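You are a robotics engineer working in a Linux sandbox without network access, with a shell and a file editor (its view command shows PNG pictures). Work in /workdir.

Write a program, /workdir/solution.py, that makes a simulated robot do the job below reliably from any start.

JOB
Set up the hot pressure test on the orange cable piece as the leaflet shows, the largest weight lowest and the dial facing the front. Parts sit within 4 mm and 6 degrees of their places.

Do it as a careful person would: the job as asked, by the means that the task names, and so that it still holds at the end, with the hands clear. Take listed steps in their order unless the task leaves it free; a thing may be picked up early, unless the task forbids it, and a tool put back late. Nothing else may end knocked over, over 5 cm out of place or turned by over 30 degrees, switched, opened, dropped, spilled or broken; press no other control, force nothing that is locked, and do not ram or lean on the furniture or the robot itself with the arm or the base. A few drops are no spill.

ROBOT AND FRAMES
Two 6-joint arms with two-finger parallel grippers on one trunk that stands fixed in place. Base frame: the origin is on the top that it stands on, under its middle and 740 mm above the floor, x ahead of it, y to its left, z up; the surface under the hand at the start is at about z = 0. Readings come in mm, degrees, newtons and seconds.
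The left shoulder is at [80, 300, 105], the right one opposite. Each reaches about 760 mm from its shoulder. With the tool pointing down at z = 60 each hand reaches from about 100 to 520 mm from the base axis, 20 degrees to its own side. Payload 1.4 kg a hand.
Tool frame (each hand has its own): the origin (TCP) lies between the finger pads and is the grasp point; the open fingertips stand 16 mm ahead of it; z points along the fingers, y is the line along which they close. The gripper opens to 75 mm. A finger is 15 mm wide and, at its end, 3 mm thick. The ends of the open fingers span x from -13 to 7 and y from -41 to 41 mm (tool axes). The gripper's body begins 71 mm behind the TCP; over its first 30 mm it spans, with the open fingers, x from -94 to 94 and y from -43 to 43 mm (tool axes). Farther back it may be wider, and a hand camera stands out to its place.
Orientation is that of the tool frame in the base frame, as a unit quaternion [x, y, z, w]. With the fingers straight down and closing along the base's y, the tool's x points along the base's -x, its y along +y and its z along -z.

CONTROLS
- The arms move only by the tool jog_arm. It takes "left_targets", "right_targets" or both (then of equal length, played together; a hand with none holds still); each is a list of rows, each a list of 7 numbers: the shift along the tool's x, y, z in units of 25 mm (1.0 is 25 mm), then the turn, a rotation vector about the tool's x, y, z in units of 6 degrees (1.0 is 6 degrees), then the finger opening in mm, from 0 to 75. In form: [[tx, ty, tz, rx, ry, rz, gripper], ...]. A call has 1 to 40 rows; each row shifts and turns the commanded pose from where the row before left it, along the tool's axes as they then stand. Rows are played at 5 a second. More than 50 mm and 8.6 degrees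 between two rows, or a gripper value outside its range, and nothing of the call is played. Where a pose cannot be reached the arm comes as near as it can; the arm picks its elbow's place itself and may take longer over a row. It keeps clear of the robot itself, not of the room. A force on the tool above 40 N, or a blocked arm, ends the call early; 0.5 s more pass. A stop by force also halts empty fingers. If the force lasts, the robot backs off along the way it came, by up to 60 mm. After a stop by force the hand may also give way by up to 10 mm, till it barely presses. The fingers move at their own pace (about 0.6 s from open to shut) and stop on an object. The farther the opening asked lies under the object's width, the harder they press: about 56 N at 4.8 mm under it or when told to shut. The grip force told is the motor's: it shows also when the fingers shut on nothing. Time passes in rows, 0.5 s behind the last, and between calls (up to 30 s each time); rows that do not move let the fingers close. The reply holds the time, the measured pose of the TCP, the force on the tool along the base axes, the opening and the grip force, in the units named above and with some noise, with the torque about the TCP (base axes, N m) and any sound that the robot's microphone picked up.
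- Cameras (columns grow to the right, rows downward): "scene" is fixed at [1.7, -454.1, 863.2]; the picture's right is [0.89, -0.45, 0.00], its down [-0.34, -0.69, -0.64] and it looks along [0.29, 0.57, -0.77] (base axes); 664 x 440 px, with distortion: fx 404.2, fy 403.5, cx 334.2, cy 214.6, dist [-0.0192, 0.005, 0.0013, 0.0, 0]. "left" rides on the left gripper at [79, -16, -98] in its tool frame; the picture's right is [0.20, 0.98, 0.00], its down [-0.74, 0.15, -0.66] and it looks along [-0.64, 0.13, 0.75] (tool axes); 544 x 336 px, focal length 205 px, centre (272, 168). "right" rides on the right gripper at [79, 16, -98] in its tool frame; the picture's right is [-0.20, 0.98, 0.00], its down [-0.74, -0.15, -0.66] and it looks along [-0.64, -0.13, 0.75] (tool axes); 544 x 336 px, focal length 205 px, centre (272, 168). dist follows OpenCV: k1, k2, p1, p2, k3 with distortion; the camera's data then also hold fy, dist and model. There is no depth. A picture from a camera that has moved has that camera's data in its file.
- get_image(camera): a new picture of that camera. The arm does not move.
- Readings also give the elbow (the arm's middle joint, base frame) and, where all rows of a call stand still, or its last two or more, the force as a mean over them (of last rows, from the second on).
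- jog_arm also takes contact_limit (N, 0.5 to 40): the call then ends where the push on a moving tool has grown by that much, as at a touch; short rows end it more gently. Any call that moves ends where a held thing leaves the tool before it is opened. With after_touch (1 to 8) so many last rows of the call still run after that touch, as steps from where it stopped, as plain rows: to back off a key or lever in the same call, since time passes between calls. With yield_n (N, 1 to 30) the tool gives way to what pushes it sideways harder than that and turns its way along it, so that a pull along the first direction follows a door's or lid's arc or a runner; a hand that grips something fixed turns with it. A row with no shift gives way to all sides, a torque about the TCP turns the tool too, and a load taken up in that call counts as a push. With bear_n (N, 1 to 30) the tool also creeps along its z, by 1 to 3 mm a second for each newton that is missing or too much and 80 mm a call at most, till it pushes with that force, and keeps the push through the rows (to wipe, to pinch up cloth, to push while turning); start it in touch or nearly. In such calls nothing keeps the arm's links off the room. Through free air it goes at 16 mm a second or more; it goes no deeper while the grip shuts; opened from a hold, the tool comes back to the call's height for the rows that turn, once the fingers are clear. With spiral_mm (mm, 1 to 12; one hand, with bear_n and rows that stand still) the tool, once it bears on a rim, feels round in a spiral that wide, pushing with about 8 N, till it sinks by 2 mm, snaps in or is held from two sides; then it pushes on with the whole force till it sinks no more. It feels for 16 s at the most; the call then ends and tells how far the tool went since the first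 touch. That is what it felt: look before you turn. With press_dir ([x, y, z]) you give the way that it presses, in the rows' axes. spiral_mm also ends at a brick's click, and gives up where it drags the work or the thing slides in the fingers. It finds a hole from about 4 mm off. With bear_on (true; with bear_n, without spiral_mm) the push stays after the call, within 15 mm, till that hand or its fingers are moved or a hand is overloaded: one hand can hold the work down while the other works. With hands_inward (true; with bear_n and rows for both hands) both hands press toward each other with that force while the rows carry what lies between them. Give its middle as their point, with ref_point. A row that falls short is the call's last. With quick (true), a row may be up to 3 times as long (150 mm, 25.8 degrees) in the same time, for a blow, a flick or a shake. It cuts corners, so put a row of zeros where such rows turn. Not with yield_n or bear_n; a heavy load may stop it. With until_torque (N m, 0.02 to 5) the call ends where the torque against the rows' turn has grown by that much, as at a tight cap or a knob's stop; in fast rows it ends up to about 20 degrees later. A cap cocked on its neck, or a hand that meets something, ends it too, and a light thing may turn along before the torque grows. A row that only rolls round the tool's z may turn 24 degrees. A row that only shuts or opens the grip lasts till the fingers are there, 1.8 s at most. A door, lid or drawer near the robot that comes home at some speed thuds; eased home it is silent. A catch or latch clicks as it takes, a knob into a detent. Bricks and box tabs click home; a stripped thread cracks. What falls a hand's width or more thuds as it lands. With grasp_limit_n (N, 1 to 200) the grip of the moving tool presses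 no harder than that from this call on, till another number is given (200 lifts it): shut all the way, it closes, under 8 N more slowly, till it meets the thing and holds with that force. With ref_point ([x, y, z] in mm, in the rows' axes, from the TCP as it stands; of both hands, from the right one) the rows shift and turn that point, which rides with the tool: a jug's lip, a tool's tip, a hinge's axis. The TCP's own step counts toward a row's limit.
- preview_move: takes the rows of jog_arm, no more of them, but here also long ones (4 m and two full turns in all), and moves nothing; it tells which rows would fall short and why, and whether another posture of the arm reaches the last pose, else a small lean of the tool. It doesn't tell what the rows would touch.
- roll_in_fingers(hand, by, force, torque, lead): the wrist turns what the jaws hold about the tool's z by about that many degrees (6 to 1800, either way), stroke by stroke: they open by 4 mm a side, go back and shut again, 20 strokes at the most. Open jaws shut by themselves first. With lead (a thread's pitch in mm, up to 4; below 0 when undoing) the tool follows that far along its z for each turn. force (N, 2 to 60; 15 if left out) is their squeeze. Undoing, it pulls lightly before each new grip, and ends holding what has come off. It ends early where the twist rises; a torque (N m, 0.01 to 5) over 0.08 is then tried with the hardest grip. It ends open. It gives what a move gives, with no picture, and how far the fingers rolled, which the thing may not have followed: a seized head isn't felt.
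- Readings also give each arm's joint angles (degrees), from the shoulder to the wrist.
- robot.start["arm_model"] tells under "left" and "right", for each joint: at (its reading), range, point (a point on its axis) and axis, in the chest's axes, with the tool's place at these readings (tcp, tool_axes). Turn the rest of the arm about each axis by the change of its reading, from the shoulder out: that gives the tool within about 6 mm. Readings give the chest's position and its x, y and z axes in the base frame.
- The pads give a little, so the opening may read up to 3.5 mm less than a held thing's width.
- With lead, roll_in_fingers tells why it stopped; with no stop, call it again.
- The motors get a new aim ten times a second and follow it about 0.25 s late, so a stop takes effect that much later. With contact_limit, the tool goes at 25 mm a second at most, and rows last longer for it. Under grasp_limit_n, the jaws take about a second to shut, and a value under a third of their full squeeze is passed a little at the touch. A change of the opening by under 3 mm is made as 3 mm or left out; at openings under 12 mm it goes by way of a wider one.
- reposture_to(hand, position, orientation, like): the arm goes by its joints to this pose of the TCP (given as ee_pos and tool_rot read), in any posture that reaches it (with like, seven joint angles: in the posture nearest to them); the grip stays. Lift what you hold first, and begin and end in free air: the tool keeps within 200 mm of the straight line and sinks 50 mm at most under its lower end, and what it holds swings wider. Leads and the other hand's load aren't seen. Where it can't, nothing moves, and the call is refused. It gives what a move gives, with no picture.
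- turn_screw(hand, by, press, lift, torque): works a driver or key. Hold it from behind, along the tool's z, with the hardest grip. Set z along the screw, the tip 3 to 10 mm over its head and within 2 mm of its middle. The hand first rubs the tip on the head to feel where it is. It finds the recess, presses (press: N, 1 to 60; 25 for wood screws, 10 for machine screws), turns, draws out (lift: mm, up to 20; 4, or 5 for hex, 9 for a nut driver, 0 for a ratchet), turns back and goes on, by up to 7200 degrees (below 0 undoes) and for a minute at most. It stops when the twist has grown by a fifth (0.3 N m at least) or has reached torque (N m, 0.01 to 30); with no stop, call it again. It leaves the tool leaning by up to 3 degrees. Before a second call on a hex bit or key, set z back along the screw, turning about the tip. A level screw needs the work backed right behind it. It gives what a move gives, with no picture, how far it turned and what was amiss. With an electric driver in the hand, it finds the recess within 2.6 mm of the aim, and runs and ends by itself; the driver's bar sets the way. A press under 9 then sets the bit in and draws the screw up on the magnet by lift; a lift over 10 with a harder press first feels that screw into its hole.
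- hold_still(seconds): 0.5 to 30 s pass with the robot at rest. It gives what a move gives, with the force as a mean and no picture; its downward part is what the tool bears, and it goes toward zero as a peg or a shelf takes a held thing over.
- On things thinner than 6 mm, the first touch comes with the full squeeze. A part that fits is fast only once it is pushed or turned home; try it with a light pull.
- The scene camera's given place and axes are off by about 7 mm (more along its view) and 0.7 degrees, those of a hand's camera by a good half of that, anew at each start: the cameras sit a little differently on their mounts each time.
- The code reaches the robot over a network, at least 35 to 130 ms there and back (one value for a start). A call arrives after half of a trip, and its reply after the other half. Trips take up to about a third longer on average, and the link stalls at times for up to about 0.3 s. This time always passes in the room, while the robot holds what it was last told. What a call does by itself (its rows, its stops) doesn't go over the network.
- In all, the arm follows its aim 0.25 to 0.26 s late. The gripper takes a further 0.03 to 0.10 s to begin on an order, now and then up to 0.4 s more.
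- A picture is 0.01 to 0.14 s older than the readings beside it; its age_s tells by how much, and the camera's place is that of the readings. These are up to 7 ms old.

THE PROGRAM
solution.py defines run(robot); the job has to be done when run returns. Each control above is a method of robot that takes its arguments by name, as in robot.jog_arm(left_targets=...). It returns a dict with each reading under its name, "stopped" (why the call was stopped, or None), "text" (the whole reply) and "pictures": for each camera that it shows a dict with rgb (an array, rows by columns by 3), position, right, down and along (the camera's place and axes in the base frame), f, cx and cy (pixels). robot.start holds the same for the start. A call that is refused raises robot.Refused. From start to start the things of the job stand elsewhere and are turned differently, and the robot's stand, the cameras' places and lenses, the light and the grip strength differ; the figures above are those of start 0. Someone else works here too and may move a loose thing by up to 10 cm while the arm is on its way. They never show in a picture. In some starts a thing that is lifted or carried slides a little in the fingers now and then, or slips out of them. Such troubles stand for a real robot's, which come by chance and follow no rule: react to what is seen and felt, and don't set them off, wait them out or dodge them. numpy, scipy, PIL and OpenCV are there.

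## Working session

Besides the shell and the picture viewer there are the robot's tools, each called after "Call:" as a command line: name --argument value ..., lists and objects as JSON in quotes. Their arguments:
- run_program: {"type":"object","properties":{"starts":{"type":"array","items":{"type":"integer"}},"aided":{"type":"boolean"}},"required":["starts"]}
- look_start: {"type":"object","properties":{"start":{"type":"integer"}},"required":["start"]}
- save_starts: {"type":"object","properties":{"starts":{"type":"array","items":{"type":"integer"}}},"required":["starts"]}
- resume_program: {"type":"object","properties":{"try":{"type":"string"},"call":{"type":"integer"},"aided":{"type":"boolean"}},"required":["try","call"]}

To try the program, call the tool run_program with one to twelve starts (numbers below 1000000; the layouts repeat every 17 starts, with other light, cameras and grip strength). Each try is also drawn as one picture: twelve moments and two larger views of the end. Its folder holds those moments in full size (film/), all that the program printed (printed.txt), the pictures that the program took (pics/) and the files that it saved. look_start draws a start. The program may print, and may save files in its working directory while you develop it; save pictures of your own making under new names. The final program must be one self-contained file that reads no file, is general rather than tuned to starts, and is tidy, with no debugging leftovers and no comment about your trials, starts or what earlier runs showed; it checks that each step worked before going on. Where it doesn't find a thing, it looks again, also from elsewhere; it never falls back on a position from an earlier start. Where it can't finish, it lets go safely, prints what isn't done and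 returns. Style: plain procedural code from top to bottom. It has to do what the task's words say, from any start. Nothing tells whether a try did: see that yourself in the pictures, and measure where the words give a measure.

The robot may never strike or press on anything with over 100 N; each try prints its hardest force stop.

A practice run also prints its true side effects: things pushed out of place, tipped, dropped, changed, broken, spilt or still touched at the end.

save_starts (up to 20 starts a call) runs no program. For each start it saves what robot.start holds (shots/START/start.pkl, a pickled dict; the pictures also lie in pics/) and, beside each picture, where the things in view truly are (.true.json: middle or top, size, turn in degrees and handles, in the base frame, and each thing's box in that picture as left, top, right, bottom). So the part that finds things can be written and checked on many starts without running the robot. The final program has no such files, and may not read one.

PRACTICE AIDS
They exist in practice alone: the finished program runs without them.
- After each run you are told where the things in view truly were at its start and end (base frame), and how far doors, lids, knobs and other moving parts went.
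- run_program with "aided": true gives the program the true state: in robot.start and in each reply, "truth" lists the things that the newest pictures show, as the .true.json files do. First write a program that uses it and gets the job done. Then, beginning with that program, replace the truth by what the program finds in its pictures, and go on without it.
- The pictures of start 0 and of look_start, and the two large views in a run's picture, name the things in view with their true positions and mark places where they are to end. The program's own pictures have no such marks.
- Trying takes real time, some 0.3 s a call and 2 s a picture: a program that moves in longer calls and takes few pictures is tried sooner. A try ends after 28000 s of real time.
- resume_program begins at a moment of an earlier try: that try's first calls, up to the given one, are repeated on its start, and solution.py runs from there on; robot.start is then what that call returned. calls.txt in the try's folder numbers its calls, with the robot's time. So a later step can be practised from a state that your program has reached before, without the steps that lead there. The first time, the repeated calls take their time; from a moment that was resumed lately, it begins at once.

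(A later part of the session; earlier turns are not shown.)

```bash
cd /workdir && ls && wc -l src/*.py && cat build.sh && cat src/a_geom.py
```

```text
__pycache__
build.sh
bundle.py
c0.pkl
c1.pkl
calls.py
cmd.py
cmds.py
crop.py
dev.py
dims.py
e.py
e1.py
e2.py
ed.py
eng.py
fing.pkl
fing.py
fr.py
lib0.py
lib1.py
models.py
mont.py
off.py
pics
pv.py
pv2.py
pv3.py
q.py
resume.py
rp.py
runs
see.py
shots
sim.py
solution.py
src
src_015
src_016
start0
sv.py
t1.py
t10.py
t11.py
t12.py
t13.py
t14.py
t15.py
t16.py
t17.py
t18.py
t19.py
t2.py
t20.py
t3.py
t4.py
t5.py
t6.py
t7.py
t8.py
t9.py
t9.sh
tr.sh
tt.sh
v
v1.py
wrap.py
x1.py
  377 src/a_geom.py
  642 src/b_see.py
  289 src/c_move.py
  595 src/d_job.py
 1903 total
cd /workdir; cat src/?_*.py wrap.py $1 > solution.py; python -m py_compile solution.py
"""Set up the hot pressure test rig: rods, cable, yoke, three weights, bridge and dial gauge.

The wrist cameras fit the outlines of the parts. One Kalman filter holds the places of all things
together with the errors of both arms and cameras. Units are mm and degrees; poses are 4 x 4 matrices,
and most functions also take stacks of them.
"""
from functools import cache

import cv2
import numpy as np
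from scipy.ndimage import distance_transform_edt
from scipy.spatial import ConvexHull
from scipy.spatial.transform import Rotation


# ---------------------------------------------------------------- poses

def unit(v):
    return v / (np.linalg.norm(v, axis=-1, keepdims=True) + 1e-12)


def frame(position, rotation=np.eye(3)):
    position = np.asarray(position, float)
    pose = np.zeros(np.broadcast_shapes(position.shape[:-1], rotation.shape[:-2]) + (4, 4))
    pose[..., :3, :3], pose[..., :3, 3], pose[..., 3, 3] = rotation, position, 1
    return pose


def shift(x=0, y=0, z=0):
    return frame(np.stack(np.broadcast_arrays(x, y, z), -1))


def turn(axis, degrees):
    angle = np.radians(degrees)
    i, j = {'x': (1, 2), 'y': (2, 0), 'z': (0, 1)}[axis]
    pose = np.tile(np.eye(4), np.shape(angle) + (1, 1))
    pose[..., i, i] = pose[..., j, j] = np.cos(angle)
    pose[..., j, i], pose[..., i, j] = np.sin(angle), -np.sin(angle)
    return pose


def inverse(pose):
    back = np.swapaxes(pose[..., :3, :3], -1, -2)
    return frame(-(back @ pose[..., :3, 3:])[..., 0], back)


def carry(pose, points):
    return np.asarray(points) @ np.swapaxes(pose[..., :3, :3], -1, -2) + pose[..., None, :3, 3]


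def moved(pose, step):
    """The pose shifted by step[:3] and turned by step[3:] about its own origin, in its parent's axes."""
    step = np.asarray(step, float)
    spin = Rotation.from_rotvec(np.radians(step[..., 3:]).reshape(-1, 3)).as_matrix()
    return frame(pose[..., :3, 3] + step[..., :3], spin.reshape(step.shape[:-1] + (3, 3)) @ pose[..., :3, :3])


def step_between(start, end):
    spin = end[..., :3, :3] @ np.swapaxes(start[..., :3, :3], -1, -2)
    angles = np.degrees(Rotation.from_matrix(spin.reshape(-1, 3, 3)).as_rotvec())
    return np.concatenate([end[..., :3, 3] - start[..., :3, 3], angles.reshape(spin.shape[:-1])], -1)


def nudge(step):
    return moved(np.eye(4), step)


def straight(start, end, pace=12, spin=4):
    """Poses on the straight way from start (left out) to end."""
    step = step_between(start, end)
    count = int(max(np.linalg.norm(step[:3]) / pace, np.linalg.norm(step[3:]) / spin)) + 1
    return moved(start, np.outer(np.arange(1, count + 1) / count, step))


# ---------------------------------------------------------------- shapes

TABLE, BLUE, RED, ORANGE, BRASS, WOOD, STEEL, PALE, DARK, MIRROR, ROBOT = range(11)
BOX_EDGES = [(0, 1), (2, 3), (4, 5), (6, 7), (0, 2), (1, 3), (4, 6), (5, 7), (0, 4), (1, 5), (2, 6), (3, 7)]


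def hull(corners, colour, edges=()):
    corners = np.array(corners, float)
    return dict(planes=np.unique(ConvexHull(corners).equations.round(6), axis=0), corners=corners, colour=colour,
                lines=[corners[list(edge)] for edge in edges])


def box(xs, ys, zs, colour):
    return hull([[x, y, z] for x in xs for y in ys for z in zs], colour, BOX_EDGES)


def cylinder(start, end, radius, colour, bore=0, rims=(0, 1)):
    start, end = np.array(start, float), np.array(end, float)
    w = unit(end - start)
    u = unit(np.cross(w, [0.36, 0.48, 0.8]))
    axes = np.array([u, np.cross(w, u), w])
    angles = np.arange(12) * np.pi / 6
    ring = radius * np.c_[np.cos(angles), np.sin(angles)] @ axes[:2]
    return dict(start=start, length=np.linalg.norm(end - start), axes=axes, radius=radius, bore=bore, rims=rims,
                colour=colour, corners=np.vstack([start + ring, end + ring]))


def post(x, low, high, radius, colour, bore=0, rims=(0, 1)):
    return cylinder([x, 0, low], [x, 0, high], radius, colour, bore, rims)


def vee_half(side):
    section = ((0, 12), (16, 12), (16, 43), (13, 43), (0, 30))
    edges = [(2, 3), (4, 5), (6, 7), (2, 4), (3, 5), (6, 8), (7, 9)]
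    return hull([[side * x, y, z] for x, z in section for y in (-28, 28)], STEEL, edges)


ROD = [post(0, 0, 137, 6, STEEL), post(0, 137, 153, 4, STEEL, rims=(1,))]
SHAPES = {
    'base': [box((-85, 85), (-50, 50), (3, 12), BLUE), vee_half(-1), vee_half(1),
             post(-55, 12, 41.3, 12.8, BLUE, 6.6), post(55, 12, 41.3, 12.8, BLUE, 6.6)],
    'holder': [box((-90, 90), (-35, 35), (0, 48), WOOD)],
    'rest': [box((-115, 115), (-40, 40), (0, 12), WOOD)],
    'bridge': [box((-70, 70), (-12, 12), (0, 12), RED), post(0, 12, 22, 8.5, BRASS, 5),
               post(-55, 11.9, 12.1, 5.2, MIRROR, rims=(1,)), post(55, 11.9, 12.1, 5.2, MIRROR, rims=(1,))],
    'cable': [cylinder([-50, 0, 0], [50, 0, 0], 11, ORANGE), cylinder([-50.1, 0, 0], [50.1, 0, 0], 9.5, STEEL)],
    'yoke': [post(-55, 4.3, 33.7, 10.9, BRASS, 7), post(55, 4.3, 33.7, 10.9, BRASS, 7),
             box((-45.6, 45.6), (-11.4, 11.4), (12, 24), STEEL), post(0, 24, 74.3, 4.9, STEEL),
             box((-14, 14), (-0.5, 0.5), (0, 12), DARK)],
    'large weight': [post(0, 0, 12, 26, BRASS, 5.8)],
    'medium weight': [post(0, 0, 9.5, 21, BRASS, 5.8)],
    'small weight': [post(0, 0, 8, 16, BRASS, 5.8)],
    'gauge': [cylinder([0, -10, 21], [0, -5, 21], 26.5, DARK), cylinder([0, -10.1, 21], [0, -9, 21], 24, PALE),
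              cylinder([0, -5, 21], [0, 9.9, 21], 25.4, MIRROR, rims=()),
              cylinder([0, 9.8, 21], [0, 10, 21], 25.5, PALE, rims=(1,)),
              post(0, -14, -4, 7, STEEL), post(0, -37, -14, 4, STEEL), post(0, -54, -37, 1.75, STEEL),
              post(0, 46, 54, 3.5, STEEL)],
    'outer rod': ROD,
    'inner rod': ROD,
}
NAMES = list(SHAPES)
FIXTURES = ('base', 'holder', 'rest')
RODS = ('outer rod', 'inner rod')
WEIGHTS = ('large weight', 'medium weight', 'small weight')

# One finger in sections along the tool's z: z, far x, near x and thickness.
FINGER = np.array([[16.5, -7, 6.5, 2.5], [-10.7, -20, 6.5, 7.2], [-47, -56, 6.5, 22.5], [-66, -94, 6.5, 26]])
HAND_BODY = [box((-90, 10), (-62, 62), (-96, -62), ROBOT), post(-44, -190, -96, 32, ROBOT)]
FRAMEWORK = [post(-20, 0, 900, 30, ROBOT), post(-20, 0, 100, 46, ROBOT), box((-75, 35), (-55, 55), (0, 6), ROBOT)] + [
    cylinder([60, y, 0], [60, y, top], radius, ROBOT) for y in (-300, 300) for radius, top in ((56, 45), (42, 150))]


def hand_shape(gap):
    return HAND_BODY + [
        hull([[x, side * (gap / 2 + y), z] for z, far, near, thick in FINGER[k:k + 2]
              for x in (far, near) for y in (0, thick)], ROBOT) for side in (-1, 1) for k in range(3)]


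def distance(solid, points):
    """Roughly how far the points lie outside the solid; below 0 inside."""
    if 'planes' in solid:
        return (points @ solid['planes'][:, :3].T + solid['planes'][:, 3]).max(-1)
    local = (points - solid['start']) @ solid['axes'].T
    return np.maximum(np.hypot(local[..., 0], local[..., 1]) - solid['radius'],
                      np.abs(local[..., 2] - solid['length'] / 2) - solid['length'] / 2)


def entry(solid, eye, rays, grow):
    """The t at which eye + t * ray enters the solid, or infinity."""
    with np.errstate(all='ignore'):
        if 'planes' in solid:
            planes = solid['planes']
            slope = rays @ planes[:, :3].T
            t = (grow - planes[:, :3] @ eye - planes[:, 3]) / slope
            near, far = np.where(slope < 0, t, -np.inf).max(1), np.where(slope >= 0, t, np.inf).min(1)
        else:
            e, d = solid['axes'] @ (eye - solid['start']), rays @ solid['axes'].T
            a, b = d[:, 0] ** 2 + d[:, 1] ** 2, d[:, :2] @ e[:2]
            root = np.sqrt(b * b - a * (e[:2] @ e[:2] - (solid['radius'] + grow) ** 2))
            foot, top = (-grow - e[2]) / d[:, 2], (solid['length'] + grow - e[2]) / d[:, 2]
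            near = np.maximum((-b - root) / a, np.minimum(foot, top))
            far = np.minimum((root - b) / a, np.maximum(foot, top))
        return np.where((near < far) & (near > 0), near, np.inf)


def outline(shape, eye, spacing):
    """Points on the edges, rims and flanks of a shape as seen from eye, their directions and their solids."""
    points, directions, ends = [], [], []
    for solid in shape:
        lines = list(solid.get('lines', ()))
        if solid.get('rims'):
            u, v, w = solid['axes']
            for radius in filter(None, (solid['radius'], solid['bore'])):
                angles = np.linspace(0, 2 * np.pi, max(int(6.3 * radius / spacing), 10), endpoint=False)[:, None]
                for rim in solid['rims']:
                    points.append(solid['start'] + rim * solid['length'] * w
                                  + radius * (np.cos(angles) * u + np.sin(angles) * v))
                    directions.append(np.cos(angles) * v - np.sin(angles) * u)
            x, y, _ = solid['axes'] @ (eye - solid['start'])
            for side in (-1, 1):
                angle = np.arctan2(y, x) + side * np.arccos(min(solid['radius'] / (np.hypot(x, y) + 1e-9), 1))
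                foot = solid['start'] + solid['radius'] * (np.cos(angle) * u + np.sin(angle) * v)
                lines.append((foot, foot + solid['length'] * w))
        for a, b in lines:
            count = int(np.linalg.norm(b - a) / spacing + 0.5)
            points.append(a + np.outer((np.arange(count) + 0.5) / max(count, 1), b - a))
            directions.append(np.tile(unit(b - a), (count, 1)))
        ends.append(sum(map(len, points)))
    return np.vstack(points), np.vstack(directions), np.searchsorted(ends, np.arange(ends[-1]), 'right')


def corners(shape):
    return np.vstack([solid['corners'] for solid in shape])


# ---------------------------------------------------------------- the arms

SIDE = {'left': 1, 'right': -1}
LOWEST = np.array([-148, -88, 2, -88, -88, -118.])
HIGHEST = np.array([148, 118, 175, 88, 88, 118.])
FLANGE = turn('y', 90) @ shift(44, 0, 166.3)
DOWN = turn('y', 180)


def arm_foot(hand):
    return shift(60, 300 * SIDE[hand])


def links(q):
    """Frames of shoulder, elbow, wrist, hand and tool over the arm's foot, for joint angles q."""
    shoulder = turn('z', q[..., 0]) @ shift(20, 0, 105) @ turn('y', q[..., 1])
    elbow = shoulder @ shift(z=264) @ turn('y', q[..., 2] - 90)
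    wrist = elbow @ shift(245, 0, 60) @ turn('y', q[..., 3])
    hand = wrist @ shift(74) @ turn('z', q[..., 4])
    return shoulder, elbow, wrist, hand, hand @ turn('x', q[..., 5]) @ FLANGE


def joint_angles(tool):
    """Joint angles for a tool pose over the arm's foot; NaN where it is out of reach."""
    hand = tool @ inverse(FLANGE)
    x, y, z = np.moveaxis(hand[..., :3, 3], -1, 0)
    swing = np.degrees(np.arctan2(y, x))
    local = turn('z', -swing) @ hand
    yaw = np.degrees(np.arcsin(np.clip(local[..., 1, 0], -1, 1)))
    pitch = np.arctan2(-local[..., 2, 0], local[..., 0, 0])
    roll = np.degrees(np.arctan2(-local[..., 1, 2], local[..., 1, 1]))
    out, up = np.hypot(x, y) - 20 - 74 * np.cos(pitch), z - 105 + 74 * np.sin(pitch)
    upper, lower = 264, np.hypot(245, 60)
    with np.errstate(invalid='ignore'):
        bend = np.arccos((out ** 2 + up ** 2 - upper ** 2 - lower ** 2) / (2 * upper * lower))
    lift = np.degrees(np.arctan2(out, up) - np.arctan2(lower * np.sin(bend), upper + lower * np.cos(bend)))
    elbow = np.degrees(bend + np.arctan2(60, 245))
    return np.stack([swing, lift, elbow, np.degrees(pitch) + 90 - lift - elbow, yaw, roll], -1)


def joint_room(q):
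    return np.nan_to_num(np.minimum(q - LOWEST, HIGHEST - q).min(-1), nan=-99)


def gravity_torques(q):
    frames = links(q)
    at = [f[..., :3, 3] for f in frames]
    masses = [(1.3, (at[0] + at[1]) / 2), (1.0, (at[1] + at[2]) / 2), (0.45, (at[2] + at[3]) / 2),
              (1.1, 0.72 * at[3] + 0.28 * at[4])]
    torques = np.zeros(np.shape(q))
    for k, axis in enumerate((1, 1, 1, 2)):
        moment = sum(mass * (centre - at[k]) for mass, centre in masses[k:]) * 9.81e-3
        torques[..., k + 1] = moment[..., 0] * frames[k][..., 1, axis] - moment[..., 1] * frames[k][..., 0, axis]
    return torques


# ---------------------------------------------------------------- the filter

# Each arm's errors: foot, joint zeros, sag per N m, what wanders with the posture, and the camera's seat.
FOOT, ZERO, SAG, WANDER, SEAT = (slice(k, k + 6) for k in range(0, 30, 6))
ARM_SPREAD = np.array([7, 7, 4, .7, .7, .7] + [1.5] * 6 + [0, .15, .25, .5, .5, 0]
                      + [.7, .7, .7, .17, .17, .17] + [3, 3, 5, .3, .3, .3])
SLOT = {'left': slice(0, 30), 'right': slice(30, 60)}
SLOT.update({name: slice(60 + 6 * k, 66 + 6 * k) for k, name in enumerate(NAMES)})
MEAN = np.zeros(60 + 6 * len(NAMES))
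COVARIANCE = np.diag(np.r_[ARM_SPREAD, ARM_SPREAD, np.zeros(6 * len(NAMES))] ** 2)
ARMS = {}
THINGS = {}


def true_tool(hand, q, state=MEAN):
    errors = state[..., SLOT[hand]]
    bent = q + errors[..., ZERO] + errors[..., SAG] * gravity_torques(q)
    return arm_foot(hand) @ nudge(errors[..., FOOT]) @ links(bent)[-1] @ nudge(errors[..., WANDER])


def angles_for(hand, tool):
    """The joint readings at which the tool truly has this pose."""
    errors = MEAN[SLOT[hand]]
    q = joint_angles(inverse(arm_foot(hand) @ nudge(errors[FOOT])) @ tool @ inverse(nudge(errors[WANDER])))
    q = q - errors[ZERO]
    return q - errors[SAG] * gravity_torques(q - errors[SAG] * gravity_torques(q))


def pose_of(name, state=MEAN):
    """Where a hand or a thing is. Each thing is kept relative to what bears it."""
    if name is None:
        return np.eye(4)
    if name in ARMS:
        return true_tool(name, ARMS[name]['q'], state)
    thing = THINGS[name]
    return pose_of(thing['on'], state) @ moved(thing['pose'], state[..., SLOT[name]])


def camera_seat(hand, state=MEAN):
    return ARMS[hand]['seat'] @ nudge(state[..., SLOT[hand]][..., SEAT])


def camera_of(hand, state=MEAN):
    return pose_of(hand, state) @ camera_seat(hand, state)


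def put(name, on, pose, spread):
    """Start anew with a thing at this pose on its bearer, with this uncertainty."""
    THINGS.setdefault(name, {}).update(on=on, pose=pose, lost=False, sightings=0, misses=0)
    MEAN[SLOT[name]] = COVARIANCE[SLOT[name]] = COVARIANCE[:, SLOT[name]] = 0
    loosen(name, spread)


def loosen(name, spread):
    COVARIANCE[SLOT[name], SLOT[name]] += np.diag(np.square(spread, dtype=float))


def linearised(pose_function):
    """A pose as the filter expects it, and how it changes with each entry of the state."""
    poses = pose_function(MEAN + np.vstack([np.zeros(len(MEAN)), 0.01 * np.eye(len(MEAN))]))
    return poses[0], step_between(poses[0], poses[1:]).T / 0.01


def absorb(slopes, information, pull, floor):
    """Kalman update by a measured pose, trusted no further than the spread floor."""
    cap = np.linalg.inv(np.eye(6) + information @ floor)
    information, pull = cap @ information, cap @ pull
    cross = COVARIANCE @ slopes.T
    gain = cross @ np.linalg.inv(np.eye(6) + information @ slopes @ cross)
    MEAN[:] += gain @ pull
    COVARIANCE[:] -= gain @ information @ cross.T
    COVARIANCE[:] = (COVARIANCE + COVARIANCE.T) / 2


def note_tool(hand, tool):
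    """Note an arm's reading. What was learnt in one posture fades with the way gone since."""
    arm = ARMS[hand]
    q = joint_angles(inverse(arm_foot(hand)) @ tool)
    keep = np.exp(-np.linalg.norm(q - arm.get('q', q)) / 90)
    index = np.arange(len(MEAN))[SLOT[hand]][WANDER]
    MEAN[index] *= keep
    COVARIANCE[index] *= keep
    COVARIANCE[:, index] *= keep
    COVARIANCE[index, index] += (1 - keep ** 2) * ARM_SPREAD[WANDER] ** 2
    arm.update(q=q, reading=tool)


def take_readings(reply):
    for hand, arm in ARMS.items():
        note_tool(hand, frame(reply[hand + '_ee_pos'], Rotation.from_quat(reply[hand + '_tool_rot']).as_matrix()))
        arm.update(gap=reply[hand + '_finger_gap'], force=np.array(reply[hand + '_wrist_force']))


def camera_reading(picture):
    axes = np.array([picture['right'], picture['down'], picture['along']]).T
    return frame(picture['position'], Rotation.from_matrix(axes).as_matrix())


def set_up(start):
    ARMS.update(left={}, right={})
    take_readings(start)
    for hand, arm in ARMS.items():
        picture = start['pictures'][hand]
        arm.update(seat=inverse(arm['reading']) @ camera_reading(picture), command=arm['reading'],
                   opening=75, lens=(picture['f'], picture['cx'] - 0.5, picture['cy'] - 0.5))


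def arm_shape(hand):
    """The links of an arm as it stands, in the base frame."""
    at = [(arm_foot(hand) @ f)[:3, 3] for f in links(ARMS[hand]['q'])[:4]] + [camera_of(hand)[:3, 3]]
    return [cylinder(a - 25 * unit(b - a), b + 25 * unit(b - a), radius, ROBOT)
            for a, b, radius in zip(at, at[1:], (50, 50, 42, 25))]
```

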